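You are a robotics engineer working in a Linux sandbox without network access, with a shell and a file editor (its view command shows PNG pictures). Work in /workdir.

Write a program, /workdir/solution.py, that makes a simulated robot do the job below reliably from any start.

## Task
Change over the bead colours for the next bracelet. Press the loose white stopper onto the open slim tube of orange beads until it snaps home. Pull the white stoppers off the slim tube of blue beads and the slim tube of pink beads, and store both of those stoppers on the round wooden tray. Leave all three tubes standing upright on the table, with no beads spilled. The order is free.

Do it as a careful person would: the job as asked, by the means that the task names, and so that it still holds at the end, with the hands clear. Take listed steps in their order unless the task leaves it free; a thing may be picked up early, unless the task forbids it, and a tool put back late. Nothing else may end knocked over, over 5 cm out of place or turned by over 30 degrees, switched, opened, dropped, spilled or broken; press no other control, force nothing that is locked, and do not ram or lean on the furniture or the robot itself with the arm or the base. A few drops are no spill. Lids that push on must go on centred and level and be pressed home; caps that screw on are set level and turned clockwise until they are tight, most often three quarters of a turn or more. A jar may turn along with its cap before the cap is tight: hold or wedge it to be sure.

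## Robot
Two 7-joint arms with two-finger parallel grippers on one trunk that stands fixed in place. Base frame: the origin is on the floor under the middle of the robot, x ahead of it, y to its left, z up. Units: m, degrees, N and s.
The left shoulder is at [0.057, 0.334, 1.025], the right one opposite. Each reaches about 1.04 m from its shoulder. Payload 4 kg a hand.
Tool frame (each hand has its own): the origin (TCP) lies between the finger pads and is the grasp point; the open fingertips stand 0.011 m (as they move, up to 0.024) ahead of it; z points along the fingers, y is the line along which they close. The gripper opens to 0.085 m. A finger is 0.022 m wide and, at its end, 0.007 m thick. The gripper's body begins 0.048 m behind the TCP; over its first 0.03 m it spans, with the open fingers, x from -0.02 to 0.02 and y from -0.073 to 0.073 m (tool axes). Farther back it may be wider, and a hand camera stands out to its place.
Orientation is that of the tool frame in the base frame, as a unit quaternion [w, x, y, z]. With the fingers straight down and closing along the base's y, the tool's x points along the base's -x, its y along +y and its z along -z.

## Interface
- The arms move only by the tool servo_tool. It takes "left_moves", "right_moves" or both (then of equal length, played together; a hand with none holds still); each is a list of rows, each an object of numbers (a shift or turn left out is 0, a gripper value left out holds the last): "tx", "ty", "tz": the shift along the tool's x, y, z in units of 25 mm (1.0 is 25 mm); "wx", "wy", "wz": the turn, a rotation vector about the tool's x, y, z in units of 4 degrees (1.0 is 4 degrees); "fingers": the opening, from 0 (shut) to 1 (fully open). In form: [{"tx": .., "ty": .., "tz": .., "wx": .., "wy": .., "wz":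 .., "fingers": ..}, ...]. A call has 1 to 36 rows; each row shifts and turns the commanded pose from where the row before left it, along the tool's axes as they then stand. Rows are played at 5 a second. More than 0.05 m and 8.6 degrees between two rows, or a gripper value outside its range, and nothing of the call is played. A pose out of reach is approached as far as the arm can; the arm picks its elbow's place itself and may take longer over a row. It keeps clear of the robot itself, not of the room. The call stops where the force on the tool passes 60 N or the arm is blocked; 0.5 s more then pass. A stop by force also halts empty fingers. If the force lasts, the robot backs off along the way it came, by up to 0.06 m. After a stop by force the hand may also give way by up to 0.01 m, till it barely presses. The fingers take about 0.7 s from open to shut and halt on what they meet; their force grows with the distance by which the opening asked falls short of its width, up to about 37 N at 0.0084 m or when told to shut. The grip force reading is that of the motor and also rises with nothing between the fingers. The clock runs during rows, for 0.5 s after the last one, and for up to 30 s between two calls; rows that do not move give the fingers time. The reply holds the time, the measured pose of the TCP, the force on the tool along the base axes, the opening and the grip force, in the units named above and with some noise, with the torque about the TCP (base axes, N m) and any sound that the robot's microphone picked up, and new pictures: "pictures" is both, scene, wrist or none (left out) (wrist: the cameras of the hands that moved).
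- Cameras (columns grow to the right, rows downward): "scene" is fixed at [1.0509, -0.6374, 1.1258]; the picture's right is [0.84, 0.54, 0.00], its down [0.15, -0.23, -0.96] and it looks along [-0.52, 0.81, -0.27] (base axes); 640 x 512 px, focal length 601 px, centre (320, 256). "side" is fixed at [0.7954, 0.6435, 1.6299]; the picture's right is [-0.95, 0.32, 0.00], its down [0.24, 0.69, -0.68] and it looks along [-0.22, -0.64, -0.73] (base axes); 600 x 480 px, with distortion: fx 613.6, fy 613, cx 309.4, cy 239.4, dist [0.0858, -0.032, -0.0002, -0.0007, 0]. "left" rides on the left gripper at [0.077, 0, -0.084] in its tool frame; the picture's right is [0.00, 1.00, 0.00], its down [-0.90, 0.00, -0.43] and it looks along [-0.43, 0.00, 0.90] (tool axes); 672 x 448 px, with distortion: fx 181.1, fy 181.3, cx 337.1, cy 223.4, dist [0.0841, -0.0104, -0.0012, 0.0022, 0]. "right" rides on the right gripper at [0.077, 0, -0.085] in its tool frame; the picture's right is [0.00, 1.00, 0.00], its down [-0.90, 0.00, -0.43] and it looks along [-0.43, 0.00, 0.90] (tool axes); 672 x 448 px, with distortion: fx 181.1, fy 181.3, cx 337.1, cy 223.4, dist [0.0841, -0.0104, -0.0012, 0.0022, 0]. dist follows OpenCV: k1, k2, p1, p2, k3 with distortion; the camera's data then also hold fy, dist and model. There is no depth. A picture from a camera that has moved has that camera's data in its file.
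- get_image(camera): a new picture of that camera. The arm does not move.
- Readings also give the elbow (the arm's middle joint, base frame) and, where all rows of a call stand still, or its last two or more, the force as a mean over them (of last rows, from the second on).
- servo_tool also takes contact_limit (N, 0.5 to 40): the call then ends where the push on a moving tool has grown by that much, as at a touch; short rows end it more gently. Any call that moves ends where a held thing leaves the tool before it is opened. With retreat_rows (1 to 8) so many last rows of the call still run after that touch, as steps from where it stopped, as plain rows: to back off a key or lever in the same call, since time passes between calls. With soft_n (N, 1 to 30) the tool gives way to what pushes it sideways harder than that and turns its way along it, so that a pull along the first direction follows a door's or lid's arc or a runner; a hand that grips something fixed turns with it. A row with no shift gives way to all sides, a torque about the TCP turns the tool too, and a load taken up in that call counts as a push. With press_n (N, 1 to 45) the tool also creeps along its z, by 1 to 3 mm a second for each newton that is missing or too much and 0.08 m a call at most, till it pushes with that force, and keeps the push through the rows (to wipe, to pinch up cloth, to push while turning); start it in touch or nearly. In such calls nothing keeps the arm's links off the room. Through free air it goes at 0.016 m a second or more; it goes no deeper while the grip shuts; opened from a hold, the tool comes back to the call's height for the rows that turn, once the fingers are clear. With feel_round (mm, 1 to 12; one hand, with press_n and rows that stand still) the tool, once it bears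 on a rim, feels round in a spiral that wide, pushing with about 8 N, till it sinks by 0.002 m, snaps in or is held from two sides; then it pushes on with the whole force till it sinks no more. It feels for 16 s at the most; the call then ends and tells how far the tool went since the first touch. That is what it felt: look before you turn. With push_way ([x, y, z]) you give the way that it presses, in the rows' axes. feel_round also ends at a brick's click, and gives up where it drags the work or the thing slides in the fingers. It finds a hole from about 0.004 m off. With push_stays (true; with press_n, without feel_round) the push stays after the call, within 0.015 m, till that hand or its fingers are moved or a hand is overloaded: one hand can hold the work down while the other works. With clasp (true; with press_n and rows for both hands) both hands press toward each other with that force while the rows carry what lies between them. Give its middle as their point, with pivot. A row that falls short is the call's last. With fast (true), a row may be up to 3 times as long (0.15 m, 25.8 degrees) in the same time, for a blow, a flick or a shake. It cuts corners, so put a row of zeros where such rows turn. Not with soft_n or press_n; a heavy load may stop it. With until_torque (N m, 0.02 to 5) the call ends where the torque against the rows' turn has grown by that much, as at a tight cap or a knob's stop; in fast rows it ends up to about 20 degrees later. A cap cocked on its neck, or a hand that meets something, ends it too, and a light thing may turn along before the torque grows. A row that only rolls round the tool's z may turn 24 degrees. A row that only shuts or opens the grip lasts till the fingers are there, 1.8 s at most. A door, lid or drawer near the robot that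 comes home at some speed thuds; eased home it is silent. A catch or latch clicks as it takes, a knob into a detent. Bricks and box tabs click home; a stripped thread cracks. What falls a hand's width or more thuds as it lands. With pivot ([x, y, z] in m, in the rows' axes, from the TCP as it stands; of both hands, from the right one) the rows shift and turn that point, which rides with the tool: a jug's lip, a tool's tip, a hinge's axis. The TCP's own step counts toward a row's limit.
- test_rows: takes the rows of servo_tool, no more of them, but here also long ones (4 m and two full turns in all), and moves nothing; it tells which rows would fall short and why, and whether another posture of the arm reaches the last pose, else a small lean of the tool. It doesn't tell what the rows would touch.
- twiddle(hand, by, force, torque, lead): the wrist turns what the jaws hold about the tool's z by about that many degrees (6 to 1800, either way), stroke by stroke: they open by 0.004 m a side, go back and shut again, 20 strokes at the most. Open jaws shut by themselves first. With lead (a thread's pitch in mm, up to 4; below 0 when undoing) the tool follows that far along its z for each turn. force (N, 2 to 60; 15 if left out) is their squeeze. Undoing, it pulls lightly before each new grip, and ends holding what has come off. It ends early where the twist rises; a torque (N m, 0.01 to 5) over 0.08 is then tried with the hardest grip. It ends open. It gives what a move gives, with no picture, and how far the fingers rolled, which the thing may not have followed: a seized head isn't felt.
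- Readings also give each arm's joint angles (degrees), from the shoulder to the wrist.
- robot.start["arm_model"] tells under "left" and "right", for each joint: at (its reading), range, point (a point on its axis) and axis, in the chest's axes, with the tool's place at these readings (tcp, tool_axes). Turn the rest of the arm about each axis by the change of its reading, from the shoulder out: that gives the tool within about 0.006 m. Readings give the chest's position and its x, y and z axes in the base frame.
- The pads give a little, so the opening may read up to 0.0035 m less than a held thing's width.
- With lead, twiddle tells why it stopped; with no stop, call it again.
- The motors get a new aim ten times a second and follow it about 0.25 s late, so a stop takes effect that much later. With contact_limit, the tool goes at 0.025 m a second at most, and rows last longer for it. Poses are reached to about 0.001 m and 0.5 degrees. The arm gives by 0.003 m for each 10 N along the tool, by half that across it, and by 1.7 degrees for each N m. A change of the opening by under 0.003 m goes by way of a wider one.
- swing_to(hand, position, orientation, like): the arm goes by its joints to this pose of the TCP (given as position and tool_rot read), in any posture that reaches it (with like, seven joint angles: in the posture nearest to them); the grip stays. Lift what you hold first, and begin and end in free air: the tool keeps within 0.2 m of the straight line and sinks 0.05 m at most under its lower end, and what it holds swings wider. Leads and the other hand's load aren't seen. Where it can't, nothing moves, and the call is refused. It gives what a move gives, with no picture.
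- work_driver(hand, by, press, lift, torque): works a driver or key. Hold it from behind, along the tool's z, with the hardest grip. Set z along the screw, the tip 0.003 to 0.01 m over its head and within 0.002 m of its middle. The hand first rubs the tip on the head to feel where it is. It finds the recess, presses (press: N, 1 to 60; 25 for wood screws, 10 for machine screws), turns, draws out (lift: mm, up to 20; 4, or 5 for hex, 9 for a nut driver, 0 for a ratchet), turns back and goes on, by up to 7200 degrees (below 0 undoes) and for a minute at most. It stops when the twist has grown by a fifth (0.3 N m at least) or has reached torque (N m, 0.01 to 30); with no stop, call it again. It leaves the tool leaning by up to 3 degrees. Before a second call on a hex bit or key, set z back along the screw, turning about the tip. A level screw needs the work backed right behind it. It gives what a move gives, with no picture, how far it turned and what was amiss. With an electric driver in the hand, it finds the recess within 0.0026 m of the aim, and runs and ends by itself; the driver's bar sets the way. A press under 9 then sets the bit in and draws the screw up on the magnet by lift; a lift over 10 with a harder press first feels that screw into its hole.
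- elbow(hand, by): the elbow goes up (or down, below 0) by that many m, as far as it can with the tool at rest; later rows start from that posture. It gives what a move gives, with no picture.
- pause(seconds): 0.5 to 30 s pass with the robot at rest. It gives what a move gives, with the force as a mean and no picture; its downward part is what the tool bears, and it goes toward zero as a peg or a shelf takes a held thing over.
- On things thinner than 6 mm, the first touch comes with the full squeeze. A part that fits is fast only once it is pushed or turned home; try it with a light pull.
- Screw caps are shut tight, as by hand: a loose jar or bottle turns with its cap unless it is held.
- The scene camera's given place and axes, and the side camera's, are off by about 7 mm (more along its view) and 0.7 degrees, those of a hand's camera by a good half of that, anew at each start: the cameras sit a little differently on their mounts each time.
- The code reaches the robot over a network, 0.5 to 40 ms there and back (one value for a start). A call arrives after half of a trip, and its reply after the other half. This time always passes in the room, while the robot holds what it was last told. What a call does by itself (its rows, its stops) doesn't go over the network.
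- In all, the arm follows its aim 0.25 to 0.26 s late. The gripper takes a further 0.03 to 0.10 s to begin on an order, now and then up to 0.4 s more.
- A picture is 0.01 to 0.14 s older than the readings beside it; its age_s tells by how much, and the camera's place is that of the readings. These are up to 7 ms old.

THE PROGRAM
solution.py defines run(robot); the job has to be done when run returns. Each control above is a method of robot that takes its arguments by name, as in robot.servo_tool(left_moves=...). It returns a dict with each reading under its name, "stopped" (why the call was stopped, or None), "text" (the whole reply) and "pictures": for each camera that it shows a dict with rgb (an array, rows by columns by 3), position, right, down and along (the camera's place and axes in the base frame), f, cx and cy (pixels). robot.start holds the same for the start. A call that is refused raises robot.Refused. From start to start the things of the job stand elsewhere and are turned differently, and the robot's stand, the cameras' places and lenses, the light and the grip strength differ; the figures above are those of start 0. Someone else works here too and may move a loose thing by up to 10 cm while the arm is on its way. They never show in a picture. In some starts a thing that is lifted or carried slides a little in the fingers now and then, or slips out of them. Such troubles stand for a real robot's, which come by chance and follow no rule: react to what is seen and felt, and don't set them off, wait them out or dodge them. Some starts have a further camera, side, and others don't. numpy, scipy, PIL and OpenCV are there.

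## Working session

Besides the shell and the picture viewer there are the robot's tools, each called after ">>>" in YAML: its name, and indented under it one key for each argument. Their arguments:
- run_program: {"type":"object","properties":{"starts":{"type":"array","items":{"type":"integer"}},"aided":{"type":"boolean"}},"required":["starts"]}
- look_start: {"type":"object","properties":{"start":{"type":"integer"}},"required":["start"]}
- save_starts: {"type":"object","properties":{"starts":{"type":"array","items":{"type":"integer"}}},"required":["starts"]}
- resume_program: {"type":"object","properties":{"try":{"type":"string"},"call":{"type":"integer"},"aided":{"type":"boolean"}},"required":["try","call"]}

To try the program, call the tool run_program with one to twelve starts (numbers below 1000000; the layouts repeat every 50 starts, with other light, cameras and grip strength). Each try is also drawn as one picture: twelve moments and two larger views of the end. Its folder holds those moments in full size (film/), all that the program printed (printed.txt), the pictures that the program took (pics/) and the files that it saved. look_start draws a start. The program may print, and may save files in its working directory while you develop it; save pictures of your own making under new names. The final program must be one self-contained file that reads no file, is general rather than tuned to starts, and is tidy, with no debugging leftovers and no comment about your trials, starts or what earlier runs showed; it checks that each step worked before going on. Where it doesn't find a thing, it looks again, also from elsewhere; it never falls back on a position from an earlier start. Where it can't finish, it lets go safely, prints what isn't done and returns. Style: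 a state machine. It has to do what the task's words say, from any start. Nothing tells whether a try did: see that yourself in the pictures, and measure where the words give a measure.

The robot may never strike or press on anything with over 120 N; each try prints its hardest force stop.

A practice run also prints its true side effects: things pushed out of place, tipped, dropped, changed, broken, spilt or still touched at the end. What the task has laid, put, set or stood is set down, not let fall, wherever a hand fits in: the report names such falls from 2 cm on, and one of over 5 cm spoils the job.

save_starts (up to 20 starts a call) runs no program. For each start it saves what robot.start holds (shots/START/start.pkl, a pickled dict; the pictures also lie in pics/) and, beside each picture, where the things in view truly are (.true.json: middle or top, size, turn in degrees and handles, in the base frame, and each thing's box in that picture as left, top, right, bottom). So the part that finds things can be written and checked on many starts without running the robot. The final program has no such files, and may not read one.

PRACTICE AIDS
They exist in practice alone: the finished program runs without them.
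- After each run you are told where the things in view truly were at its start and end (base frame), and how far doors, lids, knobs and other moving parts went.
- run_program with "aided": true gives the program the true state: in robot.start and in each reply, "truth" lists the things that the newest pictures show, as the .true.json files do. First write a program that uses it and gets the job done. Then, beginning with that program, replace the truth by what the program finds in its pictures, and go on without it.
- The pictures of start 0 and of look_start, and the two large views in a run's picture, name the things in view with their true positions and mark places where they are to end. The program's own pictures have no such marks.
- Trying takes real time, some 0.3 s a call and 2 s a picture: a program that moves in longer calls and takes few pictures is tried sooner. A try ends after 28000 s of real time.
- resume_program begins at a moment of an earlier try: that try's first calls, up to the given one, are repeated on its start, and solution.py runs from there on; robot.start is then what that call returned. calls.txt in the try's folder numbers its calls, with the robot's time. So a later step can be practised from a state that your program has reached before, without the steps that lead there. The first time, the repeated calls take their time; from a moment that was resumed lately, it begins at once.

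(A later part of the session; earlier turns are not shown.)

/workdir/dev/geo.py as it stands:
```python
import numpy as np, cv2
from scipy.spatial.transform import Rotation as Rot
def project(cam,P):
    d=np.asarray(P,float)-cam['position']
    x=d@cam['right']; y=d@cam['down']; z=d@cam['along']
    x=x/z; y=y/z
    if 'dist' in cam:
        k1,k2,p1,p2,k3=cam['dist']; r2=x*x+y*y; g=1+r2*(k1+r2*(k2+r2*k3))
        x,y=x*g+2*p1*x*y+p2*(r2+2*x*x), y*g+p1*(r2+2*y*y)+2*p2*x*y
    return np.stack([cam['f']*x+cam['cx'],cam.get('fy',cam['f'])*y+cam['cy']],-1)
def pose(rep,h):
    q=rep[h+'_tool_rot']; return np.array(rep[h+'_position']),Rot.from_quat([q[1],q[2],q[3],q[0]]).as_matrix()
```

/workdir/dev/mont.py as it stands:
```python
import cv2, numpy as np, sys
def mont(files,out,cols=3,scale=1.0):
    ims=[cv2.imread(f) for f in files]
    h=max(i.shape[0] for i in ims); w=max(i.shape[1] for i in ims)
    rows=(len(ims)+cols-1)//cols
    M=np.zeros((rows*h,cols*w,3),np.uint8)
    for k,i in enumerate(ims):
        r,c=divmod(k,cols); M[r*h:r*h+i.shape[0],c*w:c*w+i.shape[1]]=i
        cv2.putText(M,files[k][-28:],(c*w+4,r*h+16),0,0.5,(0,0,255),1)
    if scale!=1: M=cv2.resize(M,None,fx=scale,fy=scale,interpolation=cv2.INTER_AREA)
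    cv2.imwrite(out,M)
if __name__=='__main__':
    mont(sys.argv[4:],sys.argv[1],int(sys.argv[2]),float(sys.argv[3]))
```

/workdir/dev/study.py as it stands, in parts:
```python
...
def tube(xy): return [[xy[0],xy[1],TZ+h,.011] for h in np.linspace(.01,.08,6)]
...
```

```bash
cd /workdir; python3 - <<'E'
import pickle, numpy as np
np.set_printoptions(precision=1,suppress=True,linewidth=200)
A={h:[] for h in ('left','right')}
for s in range(40):
    d=pickle.load(open(f'shots/{s}/start.pkl','rb'))
    for h in A: A[h].append(d[h+'_joint angles']+[1000*v for v in d[h+'_position']]+[1000*v for v in d[h+'_tool_rot']]+[d['pictures'][h]['f'],d['pictures'][h]['cx'],d['pictures'][h]['cy'],*d['pictures'][h]['rgb'].shape[:2]])
for h in A: print(h,'\n',np.min(A[h],0),'\n',np.max(A[h],0))
import sys; sys.path.insert(0,'dev')
from geo import *
for s in range(0,40,5):
    d=pickle.load(open(f'shots/{s}/start.pkl','rb'))
    for h in A:
        p,R=pose(d,h); c=d['pictures'][h]; print(s,h,1000*R.T@(c['position']-p),1000*R.T@c['along'],c['f'],c['cx'],c['cy'],1000*c['dist'],d[h+'_width'])
E
python3 dev/mont.py dev/m1.png 3 1 shots/{1,2,8,10,13,17,23,30,36}/pics/000_left.png
```

```text
left 
 [ -41.1  -46.6  -78.    69.8  -29.1   76.1 -150.5  409.    73.1 1019.9    0.     0.  1000.    -2.   181.1  337.1  223.4  448.   672. ] 
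 [ 137.7   39.6   86.8   88.2   46.5  104.5  161.6  527.3  388.8 1122.3    1.     1.  1000.     0.   181.1  337.1  223.4  448.   672. ]
right 
 [ -58.7  -26.6  -91.    72.2  -26.8   75.1 -151.7  269.2 -667.5 1016.1    0.     0.  1000.    -1.   181.1  337.1  223.4  448.   672. ] 
 [ 122.8   38.8   77.7   99.1   38.9   92.8  147.   529.2 -105.3 1120.9    1.     1.  1000.     1.   181.1  337.1  223.4  448.   672. ]
0 left [ 76.5  -0.3 -84.1] [-430.6    0.8  902.5] 181.1 337.1 223.4 [ 84.1 -10.4  -1.2   2.2   0. ] 0.085
0 right [ 76.2   0.2 -84.9] [-430.1    0.6  902.8] 181.1 337.1 223.4 [ 84.1 -10.4  -1.2   2.2   0. ] 0.0853
5 left [ 76.7   0.2 -84. ] [-431.    -0.5  902.3] 181.1 337.1 223.4 [ 84.1 -10.4  -1.2   2.2   0. ] 0.0852
5 right [ 77.    1.4 -85. ] [-430.9   -0.7  902.4] 181.1 337.1 223.4 [ 84.1 -10.4  -1.2   2.2   0. ] 0.0853
10 left [ 76.7   0.  -84.7] [-430.9    0.8  902.4] 181.1 337.1 223.4 [ 84.1 -10.4  -1.2   2.2   0. ] 0.0854
10 right [ 76.4   0.5 -84.6] [-430.2   -0.   902.8] 181.1 337.1 223.4 [ 84.1 -10.4  -1.2   2.2   0. ] 0.0851
15 left [ 76.8  -0.2 -84.7] [-429.9   -1.2  902.8] 181.1 337.1 223.4 [ 84.1 -10.4  -1.2   2.2   0. ] 0.0852
15 right [ 75.9  -0.5 -85.1] [-429.1   -0.6  903.3] 181.1 337.1 223.4 [ 84.1 -10.4  -1.2   2.2   0. ] 0.0851
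20 left [ 77.2   0.1 -84.7] [-430.3   -1.8  902.7] 181.1 337.1 223.4 [ 84.1 -10.4  -1.2   2.2   0. ] 0.0853
20 right [ 76.8  -1.1 -85.2] [-429.8   -1.5  903. ] 181.1 337.1 223.4 [ 84.1 -10.4  -1.2   2.2   0. ] 0.0851
25 left [ 76.9   0.4 -84.3] [-431.1   -1.9  902.3] 181.1 337.1 223.4 [ 84.1 -10.4  -1.2   2.2   0. ] 0.0853
25 right [ 77.7  -0.8 -85.1] [-430.2   -1.3  902.8] 181.1 337.1 223.4 [ 84.1 -10.4  -1.2   2.2   0. ] 0.0851
30 left [ 76.5  -0.3 -84.6] [-428.7    1.   903.4] 181.1 337.1 223.4 [ 84.1 -10.4  -1.2   2.2   0. ] 0.0853
30 right [ 76.1   0.  -84.7] [-429.3    1.1  903.1] 181.1 337.1 223.4 [ 84.1 -10.4  -1.2   2.2   0. ] 0.0851
35 left [ 77.7  -0.1 -84.2] [-431.1    0.2  902.4] 181.1 337.1 223.4 [ 84.1 -10.4  -1.2   2.2   0. ] 0.0853
35 right [ 76.5  -1.1 -84.9] [-431.7    1.3  901.9] 181.1 337.1 223.4 [ 84.1 -10.4  -1.2   2.2   0. ] 0.0852
```

View /workdir/dev/m1.png

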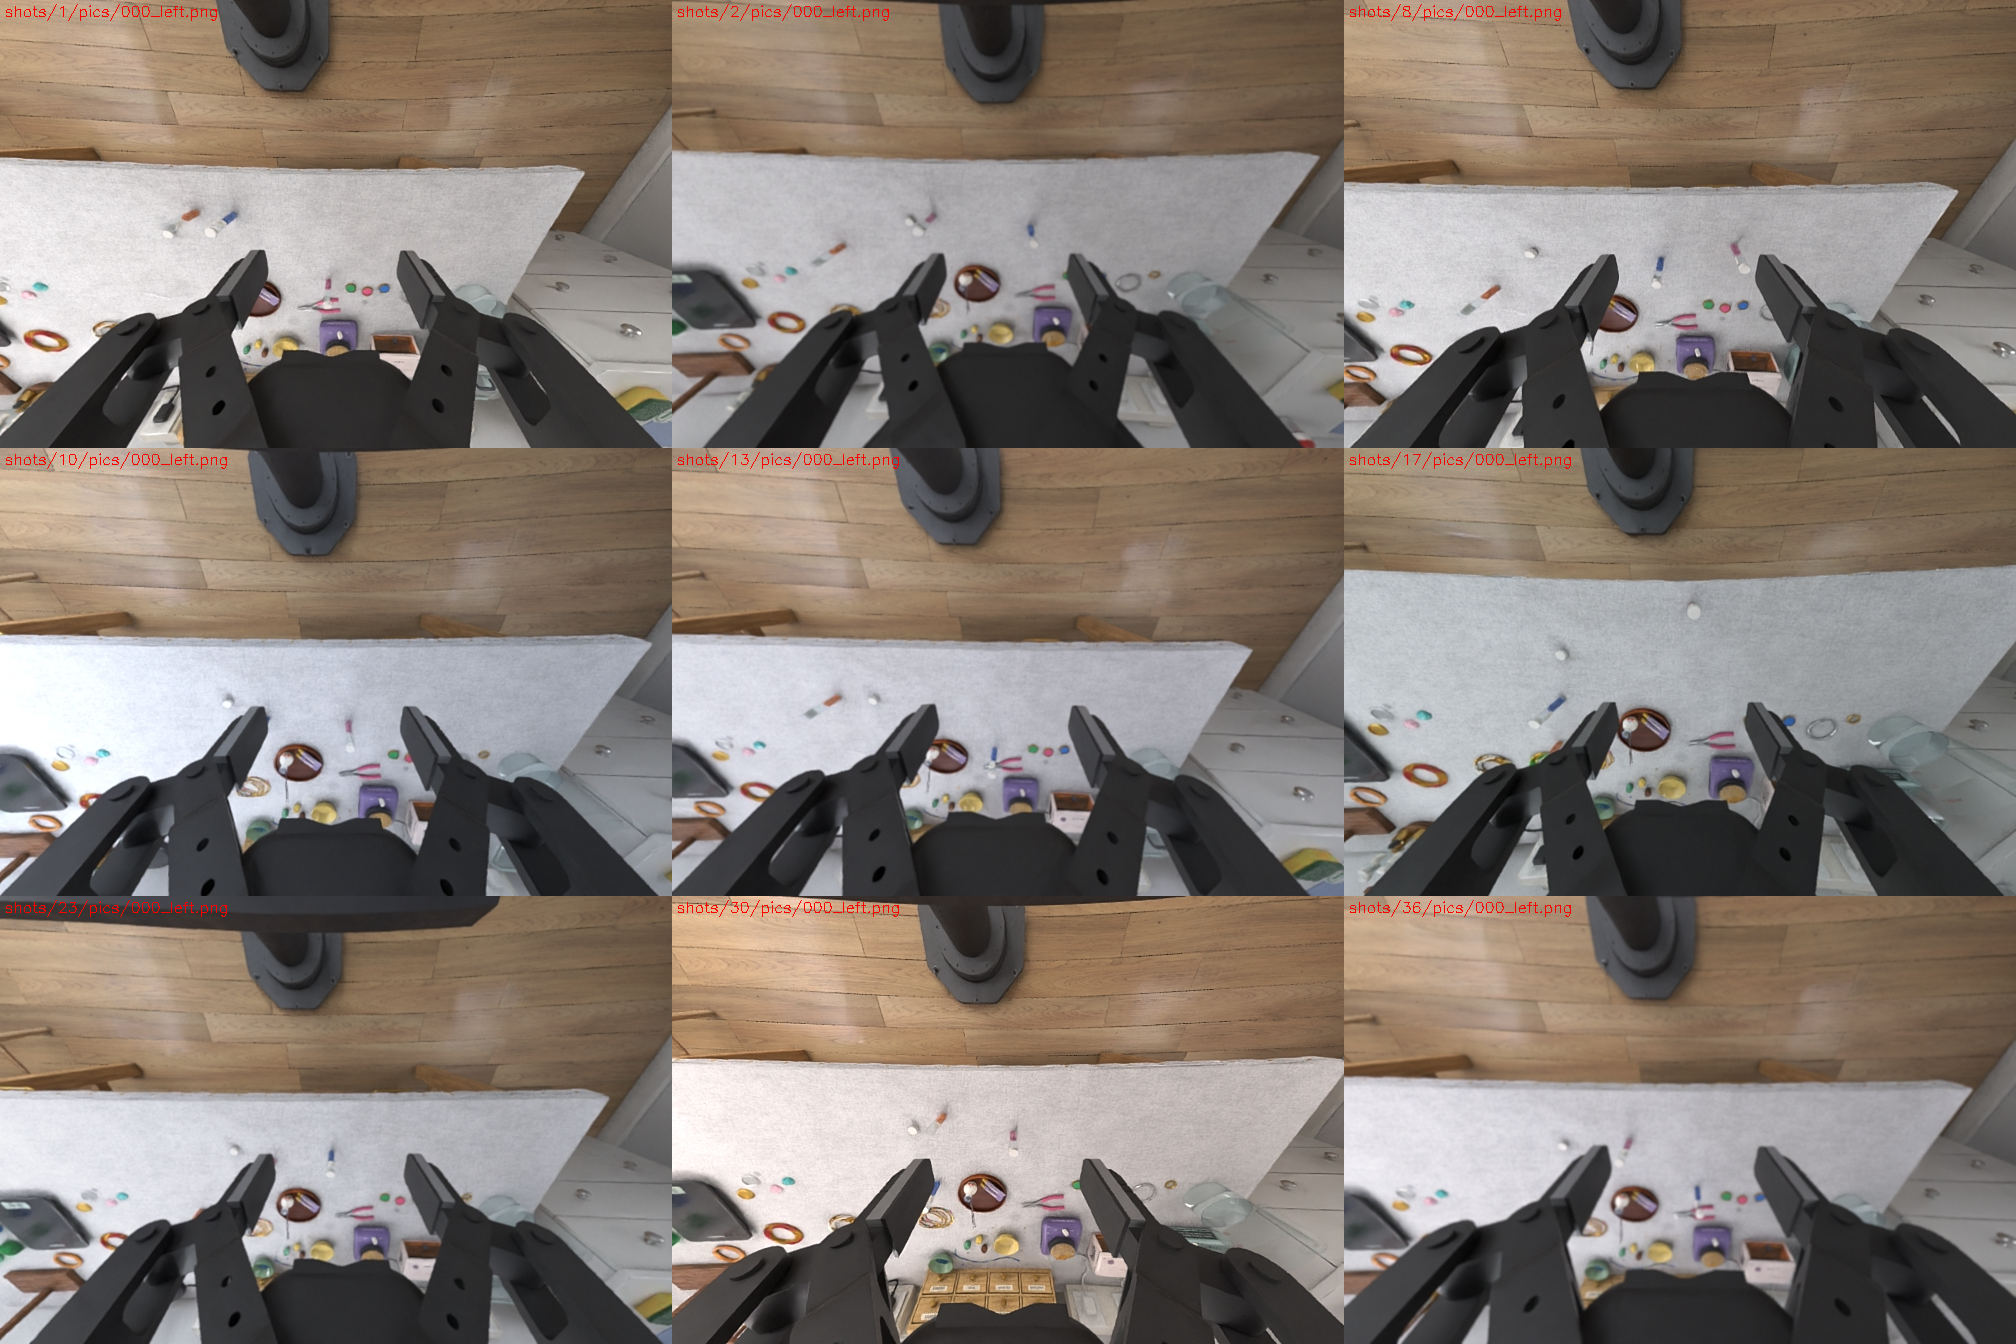

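```bash
cd /workdir; python3 - <<'E'
import pickle, numpy as np
np.set_printoptions(precision=1,suppress=True,linewidth=200)
for s in range(40):
    d=pickle.load(open(f'shots/{s}/start.pkl','rb'))
    l,r=d['left_joint angles'],d['right_joint angles']
    if l[6]<100 or r[6]<100 or l[1]<0 or r[1]<0: print(s,l,d['left_elbow'],r,d['right_elbow'])
import sys; sys.path.insert(0,'dev')
from geo import *
log=pickle.load(open('runs/004_start0/log.pkl','rb'))
for tag,rep in log:
    for h in ('left','right'):
        if h in rep.get('pictures',{}) and h+'_position' in rep:
            p,R=pose(rep,h); c=rep['pictures'][h]; print(tag,h,1000*R.T@(c['position']-p),1000*R.T@c['along'],1000*R.T@c['right'])
E
```

```text
5 [-8.3, 19.4, -47.9, 81.1, 14.3, 85.7, 141.1] [0.1949, 0.3583, 1.4229] [-58.7, 5.9, -6.5, 99.1, 0.7, 75.1, -128.0] [0.0782, -0.3672, 1.4434]
8 [-12.1, 22.2, -36.3, 81.9, 13.0, 80.0, 155.6] [0.2104, 0.3711, 1.4153] [-22.7, 23.8, 23.9, 79.1, -9.6, 79.0, -133.4] [0.2193, -0.4026, 1.4123]
9 [126.8, -40.7, 74.1, 84.5, 40.4, 104.5, 134.6] [0.2314, 0.5388, 1.3482] [3.7, 21.6, -36.2, 83.0, 12.8, 79.5, 139.7] [0.2126, -0.3287, 1.4166]
11 [18.4, 22.9, -21.2, 76.6, 8.2, 82.0, 140.8] [0.2147, 0.2854, 1.4111] [34.8, 28.4, 63.8, 84.0, -25.5, 83.2, -150.9] [0.2329, -0.2216, 1.391]
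13 [137.7, -46.6, 76.2, 84.9, 46.5, 103.5, 126.5] [0.2895, 0.523, 1.3177] [-23.9, 30.8, -63.6, 78.5, 27.3, 87.0, 142.3] [0.2472, -0.4236, 1.3904]
16 [51.1, 21.0, 86.8, 86.4, -21.1, 92.2, -145.2] [0.1679, 0.2123, 1.4168] [-5.9, 25.2, 38.6, 75.8, -15.5, 84.3, -136.7] [0.241, -0.3579, 1.4021]
18 [37.0, 31.8, 66.1, 84.2, -29.1, 82.7, -150.5] [0.2461, 0.1991, 1.3771] [5.8, 22.1, -34.5, 82.1, 12.5, 79.7, 139.4] [0.2123, -0.32, 1.4145]
21 [-8.0, 16.9, -44.1, 79.9, 11.7, 87.9, 144.8] [0.1747, 0.3526, 1.4287] [-32.4, 23.4, 20.4, 79.0, -8.1, 79.1, -127.2] [0.2021, -0.4244, 1.4106]
24 [22.0, 23.5, -17.0, 76.4, 6.8, 81.1, 141.3] [0.2131, 0.2709, 1.4094] [39.5, 29.1, 65.5, 89.0, -26.8, 79.2, -151.7] [0.2276, -0.2059, 1.3915]
26 [-41.1, 25.6, -72.7, 80.7, 24.4, 91.1, 150.6] [0.1908, 0.4527, 1.4052] [-25.9, 4.9, 13.2, 93.1, -1.1, 82.2, -140.9] [0.0906, -0.3503, 1.445]
27 [-5.1, 17.5, -40.9, 82.9, 11.4, 83.9, 144.3] [0.183, 0.3454, 1.427] [122.8, -26.6, 77.7, 92.9, 26.0, 92.8, 134.8] [0.1697, -0.4754, 1.405]
start left [ 76.5  -0.3 -84.1] [-430.6    0.8  902.5] [   0.2 1000.    -0.9]
start right [ 76.2   0.2 -84.9] [-430.1    0.6  902.8] [  -0.3 1000.    -0.9]
move right [ 77.1   0.9 -84.3] [-428.5    0.8  903.5] [  -1.5 1000.    -1.7]
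move right [ 77.4   0.5 -84.2] [-429.9   -0.9  903. ] [  -0.5 1000.     0.7]
grip right [ 77.5   0.4 -84.2] [-429.5   -0.4  903. ] [  -0.1 1000.     0.4]
move left [ 77.2   0.1 -84.1] [-430.9   -1.5  902.4] [  -0.1 1000.1    1.6]
move left [ 77.    0.1 -84.4] [-430.7   -0.4  902.5] [   0.8 1000.     0.7]
grip left [ 77.1   0.2 -84.4] [-430.9   -1.3  902.4] [   0.8 1000.     1.8]
move left [ 77.1  -0.3 -84.4] [-431.6    0.7  902. ] [   0.3 1000.    -0.7]
move left [ 76.9   0.1 -84.4] [-430.9    1.2  902.4] [  -0.2 1000.1   -1.4]
grip left [ 77.1   0.2 -84.7] [-430.3   -0.4  902.7] [  -0.6 1000.1    0.2]
move right [ 77.2   0.9 -84.2] [-429.3   -0.8  903.1] [  -0.9 1000.     0.5]
```

```bash
cd /workdir; df -h . | tail -1; cat > dev/p1_geometry.py <<'E'
"""Change over the bead colours: stopper the orange tube, open the blue and the pink one.

One hand holds a tube low down while the other presses or pulls its stopper.
A pose is (x, y, z, heading, lean): the TCP's place, the compass direction of the
fingers and their angle from straight down, with the hand camera on the upper side.
"""
import itertools
import math
from collections import Counter

import cv2
import numpy as np
from scipy import ndimage
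from scipy.optimize import minimize
from scipy.spatial.transform import Rotation

# ------------------------------------------------------------------ sizes (m, degrees, N)

TABLE = 0.760
TUBE_R, TUBE_H = 0.0095, 0.080
HEAD_R, HEAD_H, PLUG_H = 0.010, 0.009, 0.005
TRAY_R, TRAY_RIM, TRAY_FLOOR = 0.070, 0.012, 0.004
MOUTH = TABLE + TUBE_H
COLOURS = ("orange", "blue", "pink")

HANDS = ("left", "right")
OTHER = {"left": "right", "right": "left"}
SIDE = {"left": 1.0, "right": -1.0}
SHOULDER = {hand: np.array([0.058, 0.334 * SIDE[hand], 1.025]) for hand in HANDS}
WRIST_BACK, ARM_SPAN = 0.3095, 0.727
FULL_OPENING, HOLD_OPENING, PINCH_OPENING, RELEASE_OPENING = 0.085, 0.046, 0.038, 0.029
HOVER_Z = 0.94
UP = np.array([0.0, 0.0, 1.0])


# ------------------------------------------------------------------ poses and paths

def unit(heading):
    """Level unit vector of a heading."""
    a = np.radians(heading)
    return np.stack([np.cos(a), np.sin(a), np.zeros_like(a)], -1)


def axes(pose):
    """Tool axes (as columns) of one pose or of an array of poses."""
    ahead, lean = unit(pose[..., 3]), np.radians(pose[..., 4])[..., None]
    x = ahead * np.cos(lean) + UP * np.sin(lean)
    z = ahead * np.sin(lean) - UP * np.cos(lean)
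    return np.stack([x, np.cross(z, x), z], -1)


def shifted(pose, by):
    return pose + np.append(by, [0.0, 0.0])


def pose_with(tool_point, place, heading, lean):
    """The pose that puts a point of the tool frame at a place."""
    pose = np.array([*place, heading, lean], float)
    return shifted(pose, -axes(pose) @ tool_point)


def hold_pose(xy, heading, lean):
    """The pads round the lower half of a tube."""
    return pose_with([0.0, 0.0, 0.013], [*xy, TABLE + 0.035], heading, lean)


def pinch_pose(xy, z, heading, lean):
    """The pads' lowest corners at height z, on either side of a stopper's head."""
    return pose_with([-0.011, 0.0, 0.024], np.append(xy, z) + 0.001 * unit(heading), heading, lean)


def lane(pose, back, up=0.0, farther=0.0):
    """The way in to a pose: hovering above everything, just short of it, and there."""
    near = shifted(pose, up * UP - back * axes(pose)[:, 2])
    hover = shifted(near, (HOVER_Z - near[2]) * UP - farther * unit(pose[3]))
    return np.array([hover, near, pose])


def steps(way, stride, turn=7.0):
    """The poses along a way, after its first, at most a stride and a turn apart."""
    poses = []
    for a, b in zip(way[:-1], way[1:]):
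        count = max(np.linalg.norm(b[:3] - a[:3]) / stride, np.linalg.norm(b[3:] - a[3:]) / turn, 1)
        poses.extend(np.linspace(a, b, math.ceil(count) + 1)[1:])
    return np.array(poses)


def padded(poses, before, total):
    """The same poses, standing still before and after, so many in all."""
    return poses[np.clip(np.arange(total) - before, 0, len(poses) - 1)]


# ------------------------------------------------------------------ the shape of hand and arm

def fingertip(opening):
    """How far the fingertips stand ahead of the TCP."""
    return math.sqrt(0.0575 ** 2 - (opening / 2 - 0.0057) ** 2) - 0.033


def hand_boxes(opening):
    """Low and high corners, in the tool frame, of the boxes that make up a hand."""
    half, tip = opening / 2, fingertip(opening)
    boxes = np.array([  # x from, x to, half width, z from, z to
        (-0.017, 0.017, max(0.066, half + 0.031), -0.095, tip - 0.040),  # linkage
        (-0.011, 0.011, half + 0.0075, tip - 0.0375, tip),               # pads
        (-0.008, 0.008, half + 0.014, tip - 0.045, tip - 0.005),         # fingers
        (-0.053, -0.030, 0.020, -0.120, -0.070),                         # plug box
        (0.060, 0.097, 0.014, -0.112, -0.076),                           # camera
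        (0.035, 0.070, 0.007, -0.125, -0.095),                           # its bracket
        (0.030, 0.077, 0.047, -0.162, -0.128)])                          # sensor bar
    return boxes[:, [0, 2, 3]] * [1, -1, 1], boxes[:, [1, 2, 4]]


def wrist_of(poses):
    return poses[..., :3] - WRIST_BACK * axes(poses)[..., 2]


def spare_reach(hand, poses):
    """How much farther out (or in) the arm could bring its wrist."""
    span = np.linalg.norm(wrist_of(poses) - SHOULDER[hand], axis=-1)
    return np.minimum(ARM_SPAN - span, span - 0.25)


def rod_distance(points, a, b):
    along = (b - a)[..., None, :]
    offset = points - a[..., None, :]
    share = np.clip((offset * along).sum(-1) / (along ** 2).sum(-1), 0, 1)
    return np.linalg.norm(offset - share[..., None] * along, axis=-1)


def distance_to_arm(hand, poses, opening, points):
    """Distance of each point from the hand and forearm, for each pose."""
    turn = axes(poses)
    local = (points - poses[:, None, :3]) @ turn
    low, high = hand_boxes(opening)
    out = np.maximum(low - local[:, :, None], local[:, :, None] - high)
    knuckle = np.array([opening / 2 + 0.030, fingertip(opening) - 0.046])
    normal = np.array([knuckle[1] + 0.064, 0.066 - knuckle[0]])
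    slope = (np.abs(local[..., 1]) - knuckle[0]) * normal[0] + (local[..., 2] - knuckle[1]) * normal[1]
    out[:, :, 0, 1] = np.maximum(out[:, :, 0, 1], slope / np.linalg.norm(normal))
    boxes = np.linalg.norm(np.maximum(out, 0), axis=-1) + np.minimum(out.max(-1), 0)
    wrist = wrist_of(poses)
    body = rod_distance(points, poses[:, :3] - 0.125 * turn[..., 2], wrist) - 0.039
    forearm = rod_distance(points, wrist, SHOULDER[hand][None]) - 0.050
    return np.minimum(boxes.min(-1), np.minimum(body, forearm))


def clearance(hand, poses, opening, balls):
    """For each pose, the least gap to a set of balls (x, y, z, radius)."""
    if not len(balls):
        return np.ones(len(poses))
    return (distance_to_arm(hand, poses, opening, balls[None, :, :3]) - balls[:, 3]).min(-1)


def gap_between_arms(poses):
    """The least gap between the two arms while they pass through their poses together."""
    low, high = hand_boxes(HOLD_OPENING)
    shares = np.array(list(itertools.product((0, 1), (0, 0.5, 1), (0, 1))))
    corners = (low[1:, None] + shares * (high - low)[1:, None]).reshape(-1, 3)
    linkage = [(0, side * y, z) for side in (-1, 1) for y, z in ((0.042, -0.03), (0.056, -0.065))]
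    body = [(0, 0, -z) for z in np.linspace(0.125, WRIST_BACK, 6)]
    local = np.vstack([corners, linkage, body])
    radii = np.concatenate([np.zeros(len(corners)), [0.014] * len(linkage), [0.043] * len(body)])
    gaps = []
    for hand in HANDS:
        points = poses[hand][:, None, :3] + local @ axes(poses[hand]).transpose(0, 2, 1)
        gaps.append((distance_to_arm(OTHER[hand], poses[OTHER[hand]], HOLD_OPENING, points) - radii).min())
    return min(gaps)
E
cat > dev/t_spread.py <<'E'
exec(open('/workdir/dev/p1_geometry.py').read())
xy=np.array([0.6,0.0])
for lh in (60,65,70):
  for lt in (45,55):
    row=[]
    for da in range(90,190,10):
        H=lane(hold_pose(xy,da/2,lh),0.04,0,0.05); T=lane(pinch_pose(xy,MOUTH-.001,-da/2,lt),0,0.025)
        h=steps(H,0.01); t=steps(T,0.01)
        a=gap_between_arms({'right':h,'left':padded(T[:1],0,len(h))}); b=gap_between_arms({'left':t,'right':padded(H[2:],0,len(t))})
        row.append('%d/%d'%(a*1000,b*1000))
    print(lh,lt,row)
E
python3 dev/t_spread.py
```

```text
/dev/vda        252G  1.7G   80G   3% /
60 45 ['-5/-5', '-4/-6', '0/-5', '1/-3', '1/-1', '4/-1', '8/2', '11/7', '13/10', '16/13']
60 55 ['-3/-7', '-3/-5', '0/-5', '1/0', '4/0', '8/2', '12/7', '15/11', '18/14', '21/17']
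65 45 ['3/-2', '4/2', '5/3', '9/4', '12/6', '14/9', '17/12', '21/17', '24/21', '27/24']
65 55 ['4/2', '4/2', '6/3', '11/4', '14/8', '17/11', '21/15', '26/20', '29/23', '32/27']
70 45 ['14/-1', '15/5', '17/12', '20/13', '23/16', '24/19', '27/20', '31/23', '35/26', '38/30']
70 55 ['15/4', '16/13', '18/13', '22/15', '25/17', '28/19', '32/20', '36/23', '40/26', '43/30']
```

```bash
cd /workdir; sed -i 's/\[\*xy, TABLE + 0.035\]/[*xy, TABLE + 0.037]/' dev/p1_geometry.py; cat > dev/p2_plan.py <<'E'


# ------------------------------------------------------------------ what stands on the table

def ring(centre, radius, z, ball, count):
    """Balls round a level circle."""
    places = np.append(centre, z) + radius * unit(np.linspace(0, 360, count, endpoint=False))
    return np.column_stack([places, np.full(count, ball)])


def stopper_ball(xy, floor=TABLE):
    return np.array([[*xy, floor + 0.006, 0.011]])


class Scene:
    """Where the things were last seen."""

    def __init__(self):
        self.tubes = {}
        self.loose = None
        self.tray = None
        self.vase = None
        self.on_tray = np.zeros((0, 2))

    def obstacles(self, but=None):
        """Balls that cover the tubes, the loose stopper and the vase with its needles."""
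        balls = [np.zeros((0, 4))]
        for colour, xy in self.tubes.items():
            if colour != but:
                balls.append([[*xy, TABLE + height, 0.011] for height in np.linspace(0.01, 0.081, 6)])
        if self.loose is not None and but != "loose":
            balls.append(stopper_ball(self.loose))
        if self.vase is not None:
            body = ((0.022, 0.019), (0.046, 0.012), (0.060, 0.012), (0.074, 0.016))
            balls.append([[*self.vase, TABLE + height, radius] for height, radius in body])
            for height in (0.090, 0.108, 0.126):
                balls.append(ring(self.vase, (height - 0.04) / 3, TABLE + height, 0.006, 10))
        return np.vstack(balls)

    def tray_clutter(self):
        """Balls that cover the tray's rim and the low things that lie in it."""
        low = np.column_stack([self.on_tray, np.tile([TABLE + 0.013, 0.004], (len(self.on_tray), 1))])
        return np.vstack([ring(self.tray, TRAY_R - 0.0025, TABLE + TRAY_RIM - 0.003, 0.003, 60), low])


# ------------------------------------------------------------------ choosing the ways in

ENOUGH, AMPLE = 0.012, 0.028


def headings(hand, step=10.0):
    """Headings that suit an arm: from a little outward to well inward."""
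    return -SIDE[hand] * np.arange(-40.0, 101.0, step)


def lane_margins(hand, lanes, opening, balls):
    """The least gap along each lane, or -1 where part of it is out of reach."""
    lanes = np.asarray(lanes)
    down = np.linspace(lanes[:, 0], lanes[:, 1], 7, axis=1)
    inward = np.linspace(lanes[:, 1], lanes[:, 2], 4, axis=1)[:, 1:]
    poses = np.concatenate([down, inward], axis=1)
    reach = spare_reach(hand, poses).min(1)
    margins = np.full(len(lanes), -1.0)
    for chunk in np.array_split(np.flatnonzero(reach > 0), 1 + len(lanes) // 100):
        if len(chunk):
            gaps = clearance(hand, poses[chunk].reshape(-1, 5), opening, balls).reshape(len(chunk), -1)
            margins[chunk] = np.minimum(gaps.min(1), ENOUGH + 0.003 + reach[chunk])
    return margins


def hold_lane(xy, heading, lean):
    return lane(hold_pose(xy, heading, lean), back=0.04, farther=0.05)


def pinch_lane(xy, z, heading, lean):
    return lane(pinch_pose(xy, z, heading, lean), back=0.0, up=0.025)


class Stance:
    """How the two hands stand at a tube: one holds it, the upper one works its stopper."""

    gaps = {}

    def __init__(self, upper, hold, pinch):
        self.upper, self.holder = upper, OTHER[upper]
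        self.hold, self.pinch = hold, pinch

    def lanes(self, xy):
        return {self.holder: hold_lane(xy, *self.hold), self.upper: pinch_lane(xy, MOUTH, *self.pinch)}

    def spread(self):
        """The angle between the hands' headings."""
        return SIDE[self.upper] * (self.hold[0] - self.pinch[0])

    def gap(self):
        """The least gap between the hands, which is the same at any tube."""
        key = self.spread(), self.hold[1], self.pinch[1]
        if key not in Stance.gaps:
            level = Stance("left", (key[0] / 2, key[1]), (-key[0] / 2, key[2])).lanes((0.6, 0.0))
            upper = steps(level["left"], 0.02)
            Stance.gaps[key] = gap_between_arms({"left": upper, "right": padded(level["right"][2:], 0, len(upper))})
        return Stance.gaps[key]

    def margin(self, xy, balls):
        lanes = self.lanes(xy)
        return min(lane_margins(self.holder, [lanes[self.holder]], HOLD_OPENING, balls)[0],
                   lane_margins(self.upper, [lanes[self.upper]], PINCH_OPENING, balls)[0])


def best_stance(xy, upper, balls, pinch_leans=(45.0, 55.0), barred=()):
    """The stance with the most room round a tube, and that room."""
    holder = OTHER[upper]
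    holds = [hold for hold in itertools.product(headings(holder), (62.0, 66.0, 70.0))
             if (holder, hold[0]) not in barred]
    pinches = [pinch for pinch in itertools.product(headings(upper), pinch_leans)
               if (upper, pinch[0]) not in barred]
    hold_room = lane_margins(holder, [hold_lane(xy, *hold) for hold in holds], HOLD_OPENING, balls)
    pinch_room = lane_margins(upper, [pinch_lane(xy, MOUTH, *pinch) for pinch in pinches], PINCH_OPENING, balls)
    best, best_room, best_score = None, -1.0, -1.0
    for i, j in itertools.product(np.flatnonzero(hold_room > 0), np.flatnonzero(pinch_room > 0)):
        stance = Stance(upper, holds[i], pinches[j])
        if 100 <= stance.spread() <= 170:
            room = min(hold_room[i], pinch_room[j], stance.gap() + 0.003, 4 * stance.gap() - 0.02)
            strain = abs(stance.spread() - 130) + max(abs(stance.hold[0]), abs(stance.pinch[0]))
            ease = min(hold_room[i], 0.05) + min(pinch_room[j], 0.05)
            score = min(room, 0.020) + 0.1 * ease - 0.00003 * strain
            if score > best_score:
                best, best_room, best_score = stance, room, score
    return best, best_room


def best_pickup(hand, xy, z, balls, leans=(45.0, 55.0), barred=()):
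    """The (heading, lean) with the most room for picking up a stopper, and that room."""
    options = [option for option in itertools.product(headings(hand), leans) if (hand, option[0]) not in barred]
    room = lane_margins(hand, [pinch_lane(xy, z, *option) for option in options], PINCH_OPENING, balls)
    strain = np.array([abs(heading + 50 * SIDE[hand]) + abs(lean - 55) for heading, lean in options])
    best = np.argmax(np.minimum(room, AMPLE) - 0.00003 * strain)
    return options[best], room[best]


def best_tray_lane(hand, scene, hang, leans, more_to_come):
    """The way in to a free spot of the tray, that spot, and the room there.

    With another stopper to come, the spot is the first of the best pair of spots.
    """
    clutter, tall = scene.tray_clutter(), scene.obstacles()
    grid = np.arange(-0.048, 0.049, 0.006)
    spots = scene.tray + np.array([xy for xy in itertools.product(grid, grid) if math.hypot(*xy) < 0.05])
    edges = np.vstack([clutter, tall[tall[:, 2] < TABLE + 0.03]])
    free = (np.linalg.norm(spots[:, None] - edges[:, :2], axis=-1) - edges[:, 3]).min(1) - HEAD_R
    lanes, rooms, kept = [], [], []
    for spot, around in zip(spots[free > 0.003], free[free > 0.003]):
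        poses = np.array([pinch_pose(spot, TABLE + TRAY_FLOOR + hang, *option)
                          for option in itertools.product(headings(hand, 7.0), leans)])
        poses = poses[spare_reach(hand, poses) > 0]
        if not len(poses):
            continue
        room = np.minimum(clearance(hand, poses, RELEASE_OPENING, tall),
                          2 * clearance(hand, poses, RELEASE_OPENING, clutter) + 0.003)
        order = np.argsort(-room)[:4]
        options = [lane(pose, back, 0.02) for pose in poses[order] for back in (0.0, 0.05)]
        room = np.minimum(np.repeat(room[order], 2), lane_margins(hand, options, RELEASE_OPENING, tall))
        lanes.append(options[room.argmax()])
        rooms.append(min(room.max(), around + 0.006))
        kept.append(spot)
    if not kept:
        return None, None, -1.0
    rooms = np.array(rooms)
    best = rooms.argmax()
    if more_to_come:
        balls = np.vstack([stopper_ball(spot, TABLE + TRAY_FLOOR) for spot in kept])
        past = distance_to_arm(hand, np.array(lanes)[:, 2], RELEASE_OPENING, balls[None, :, :3]) - balls[:, 3]
        apart = np.linalg.norm(balls[:, None, :2] - balls[:, :2], axis=-1) - 2 * HEAD_R
        second = np.minimum(np.minimum(2 * past + 0.003, apart), rooms[:, None]).max(0)
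        best = (np.minimum(rooms, second) + 0.1 * (rooms + second)).argmax()
    return lanes[best], kept[best], rooms[best]
E
cat > dev/t_plan.py <<'E'
import json,time
exec(open('/workdir/dev/p1_geometry.py').read()+open('/workdir/dev/p2_plan.py').read())
np.set_printoptions(precision=3,suppress=True)
def glue(tr):
    o=[]
    for a,b in (((-.058,.008),(.004,.062)),((-.041,.002),(.02,.056))):
        for t in np.linspace(0,1,15):
            for e in (-.005,0,.005): o.append([tr[0]+a[0]+(b[0]-a[0])*t-e*.66,tr[1]+a[1]+(b[1]-a[1])*t+e*.75])
    return np.array(o)
for tr in [(.884,.081),(.884,.031),(.884,-.019),(.834,-.019),(.784,.081)]:
    sc=Scene(); sc.tray=np.array(tr); sc.vase=sc.tray+[-.035,-.028]; sc.on_tray=glue(tr)
    t=time.time(); l,s,r=best_tray_lane('left',sc,0.004,(45.,52.,59.),True); t=time.time()-t
    sc.on_tray=np.vstack([sc.on_tray,ring(s,0.007,0,0,10)[:,:2]])
    l2,s2,r2=best_tray_lane('left',sc,0.004,(45.,52.,59.),False)
    print(tr,'%.1fs'%t,s-tr,l[2,3:],round(r,4),'|',s2-tr,l2[2,3:],round(r2,4), 'right',best_tray_lane('right',sc,0.004,(45.,52.,59.),False)[2])
L=json.load(open('/workdir/dev/layouts.json'))
for k,l in L.items():
    sc=Scene(); sc.tray=np.array(l['tray'][:2]); sc.vase=sc.tray+[-.035,-.028]; sc.tubes={c:np.array(v) for c,v in l['tubes'].items()}; sc.loose=sc.tray-[.214,.151]
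    t=time.time(); row=[]
    po,pr=best_pickup('left',sc.loose,.766,sc.obstacles('loose')); sc.loose=None
    for c in 'obp':
        st,r=best_stance(sc.tubes[c],'left',sc.obstacles(c)); row.append('%s %3d %s'%(c,r*1000,st and (int(st.hold[0]),int(st.hold[1]),int(st.pinch[0]),int(st.pinch[1]))))
    print(k,'pick %3d'%(pr*1000),int(po[0]),int(po[1]),row,'%.1fs'%(time.time()-t))
E
python3 dev/t_plan.py
```

```text
(0.884, 0.081) 1.0s [ 0.036 -0.006] [-58.  59.] 0.0127 | [0.018 0.018] [-58.  45.] 0.0143 right -0.0001838088301975233
(0.884, 0.031) 0.9s [ 0.036 -0.006] [-58.  59.] 0.0127 | [0.018 0.018] [-51.  52.] 0.0143 right 0.0012627859630271769
(0.884, -0.019) 0.9s [ 0.03  -0.006] [-58.  59.] 0.0105 | [0.018 0.018] [-51.  52.] 0.0119 right 0.0012627859630271769
(0.834, -0.019) 1.0s [ 0.036 -0.012] [-65.  59.] 0.0129 | [0.024 0.018] [-51.  52.] 0.0173 right 0.005171278193278526
(0.784, 0.081) 1.2s [ 0.03  -0.018] [-79.  59.] 0.017 | [0.024 0.018] [-51.  52.] 0.0181 right 0.006646435419465764
0 pick  28 -50 55 ['o  19 (70, 70, -60, 55)', 'b  19 (60, 70, -70, 55)', 'p  19 (60, 70, -70, 55)'] 0.2s
1 pick  25 30 55 ['o  21 (70, 70, -70, 45)', 'b  16 (0, 70, -100, 55)', 'p  19 (70, 70, -60, 55)'] 0.1s
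2 pick  13 20 55 ['o  19 (60, 70, -70, 55)', 'b  19 (60, 70, -70, 55)', 'p  19 (60, 70, -70, 55)'] 0.1s
3 pick  38 20 55 ['o  12 (60, 70, -40, 55)', 'b  19 (60, 70, -70, 55)', 'p  19 (60, 70, -70, 55)'] 0.1s
4 pick  51 -50 55 ['o  19 (80, 70, -50, 55)', 'b  19 (60, 70, -70, 55)', 'p  19 (50, 70, -80, 55)'] 0.1s
5 pick  41 -40 55 ['o  19 (70, 70, -60, 55)', 'b  19 (80, 70, -50, 55)', 'p  19 (60, 70, -70, 55)'] 0.1s
6 pick  -4 -100 55 ['o  19 (60, 70, -70, 55)', 'b  12 (100, 70, -50, 45)', 'p  19 (60, 70, -70, 55)'] 0.1s
7 pick  63 -50 55 ['o  16 (80, 70, -20, 55)', 'b  19 (60, 70, -70, 55)', 'p  19 (60, 70, -70, 55)'] 0.1s
8 pick 134 -50 55 ['o  19 (70, 70, -60, 55)', 'b  19 (70, 70, -60, 55)', 'p  19 (50, 70, -80, 55)'] 0.1s
9 pick  28 0 55 ['o  21 (70, 70, -70, 45)', 'b  19 (50, 70, -80, 45)', 'p  19 (40, 70, -90, 55)'] 0.1s
10 pick  35 -40 55 ['o  16 (60, 70, -40, 55)', 'b  19 (60, 70, -70, 55)', 'p  19 (50, 70, -80, 55)'] 0.1s
11 pick   7 -60 55 ['o  19 (60, 70, -70, 55)', 'b  19 (90, 70, -40, 55)', 'p  19 (50, 70, -80, 55)'] 0.1s
12 pick  36 -50 55 ['o  19 (60, 70, -70, 55)', 'b  19 (50, 70, -80, 55)', 'p -1000 None'] 0.1s
13 pick  50 -50 55 ['o  19 (60, 70, -70, 55)', 'b  14 (40, 70, -60, 55)', 'p  19 (90, 70, -40, 55)'] 0.1s
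14 pick  28 -70 55 ['o  19 (60, 70, -70, 55)', 'b  19 (60, 70, -70, 55)', 'p  19 (70, 70, -60, 55)'] 0.1s
15 pick  78 -50 55 ['o  19 (60, 70, -70, 55)', 'b  21 (70, 70, -70, 45)', 'p  16 (10, 70, -100, 55)'] 0.1s
16 pick  89 -50 55 ['o  18 (80, 70, -40, 55)', 'b  19 (60, 70, -70, 55)', 'p  18 (30, 70, -90, 55)'] 0.1s
17 pick  85 -50 55 ['o  19 (70, 70, -60, 55)', 'b  19 (80, 70, -50, 55)', 'p  19 (60, 70, -70, 55)'] 0.1s
18 pick  37 30 55 ['o  19 (60, 70, -70, 55)', 'b  20 (80, 66, -70, 55)', 'p  19 (50, 70, -80, 55)'] 0.1s
19 pick  26 -70 55 ['o  21 (70, 70, -70, 45)', 'b  16 (0, 70, -100, 55)', 'p  19 (50, 70, -80, 55)'] 0.1s
20 pick  35 -40 55 ['o  19 (60, 70, -70, 55)', 'b  19 (60, 70, -70, 55)', 'p  19 (80, 70, -50, 55)'] 0.1s
21 pick  91 -50 55 ['o  19 (70, 70, -60, 55)', 'b  19 (60, 70, -70, 55)', 'p  19 (30, 70, -100, 55)'] 0.1s
22 pick  58 -50 55 ['o  19 (60, 70, -70, 55)', 'b  19 (50, 70, -80, 55)', 'p  19 (60, 70, -70, 55)'] 0.1s
23 pick  39 -30 55 ['o  16 (60, 70, -40, 55)', 'b  19 (40, 70, -90, 55)', 'p  19 (70, 70, -60, 55)'] 0.1s
24 pick  84 -50 55 ['o  19 (70, 70, -60, 55)', 'b  19 (40, 70, -90, 55)', 'p  19 (60, 70, -70, 55)'] 0.1s
25 pick  37 -10 55 ['o  21 (90, 70, -50, 45)', 'b  19 (80, 70, -50, 55)', 'p  15 (0, 70, -100, 55)'] 0.1s
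26 pick  39 -50 55 ['o -1000 None', 'b  19 (60, 70, -70, 55)', 'p  19 (60, 70, -70, 55)'] 0.1s
27 pick  70 -50 55 ['o  19 (60, 70, -70, 55)', 'b  19 (60, 70, -70, 55)', 'p  19 (60, 70, -70, 55)'] 0.1s
28 pick  39 -70 55 ['o  19 (60, 70, -70, 55)', 'b  19 (60, 70, -70, 55)', 'p  20 (70, 66, -80, 55)'] 0.1s
29 pick  32 -50 55 ['o  19 (60, 70, -70, 55)', 'b  19 (70, 70, -60, 55)', 'p  19 (50, 70, -80, 55)'] 0.1s
30 pick  34 30 55 ['o  19 (70, 70, -60, 55)', 'b  13 (90, 70, -10, 55)', 'p  19 (30, 70, -100, 55)'] 0.1s
31 pick  69 -50 55 ['o  18 (70, 70, -50, 55)', 'b -28 (60, 62, -40, 55)', 'p  19 (60, 70, -70, 55)'] 0.1s
32 pick  36 -50 55 ['o  19 (60, 70, -70, 55)', 'b  19 (40, 70, -90, 55)', 'p  19 (60, 70, -70, 55)'] 0.1s
33 pick  31 -30 55 ['o  19 (60, 70, -70, 55)', 'b  19 (80, 70, -50, 55)', 'p  19 (60, 70, -70, 55)'] 0.1s
34 pick  31 -30 45 ['o  21 (70, 70, -70, 45)', 'b  18 (20, 70, -100, 55)', 'p  21 (100, 70, -40, 45)'] 0.1s
35 pick  33 -100 55 ['o  19 (60, 70, -70, 55)', 'b  19 (60, 70, -70, 55)', 'p  20 (60, 66, -90, 55)'] 0.1s
36 pick  30 -50 55 ['o  18 (70, 70, -50, 55)', 'b  16 (20, 70, -80, 55)', 'p  19 (60, 70, -70, 55)'] 0.1s
37 pick  27 -60 55 ['o  21 (100, 70, -40, 45)', 'b  19 (60, 70, -70, 55)', 'p  19 (50, 70, -80, 55)'] 0.1s
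38 pick  48 -50 55 ['o  21 (60, 70, -80, 45)', 'b  19 (70, 70, -60, 45)', 'p  19 (30, 70, -100, 55)'] 0.1s
39 pick  29 -70 45 ['o  19 (70, 70, -60, 55)', 'b -1000 None', 'p   8 (100, 70, -30, 55)'] 0.1s
```

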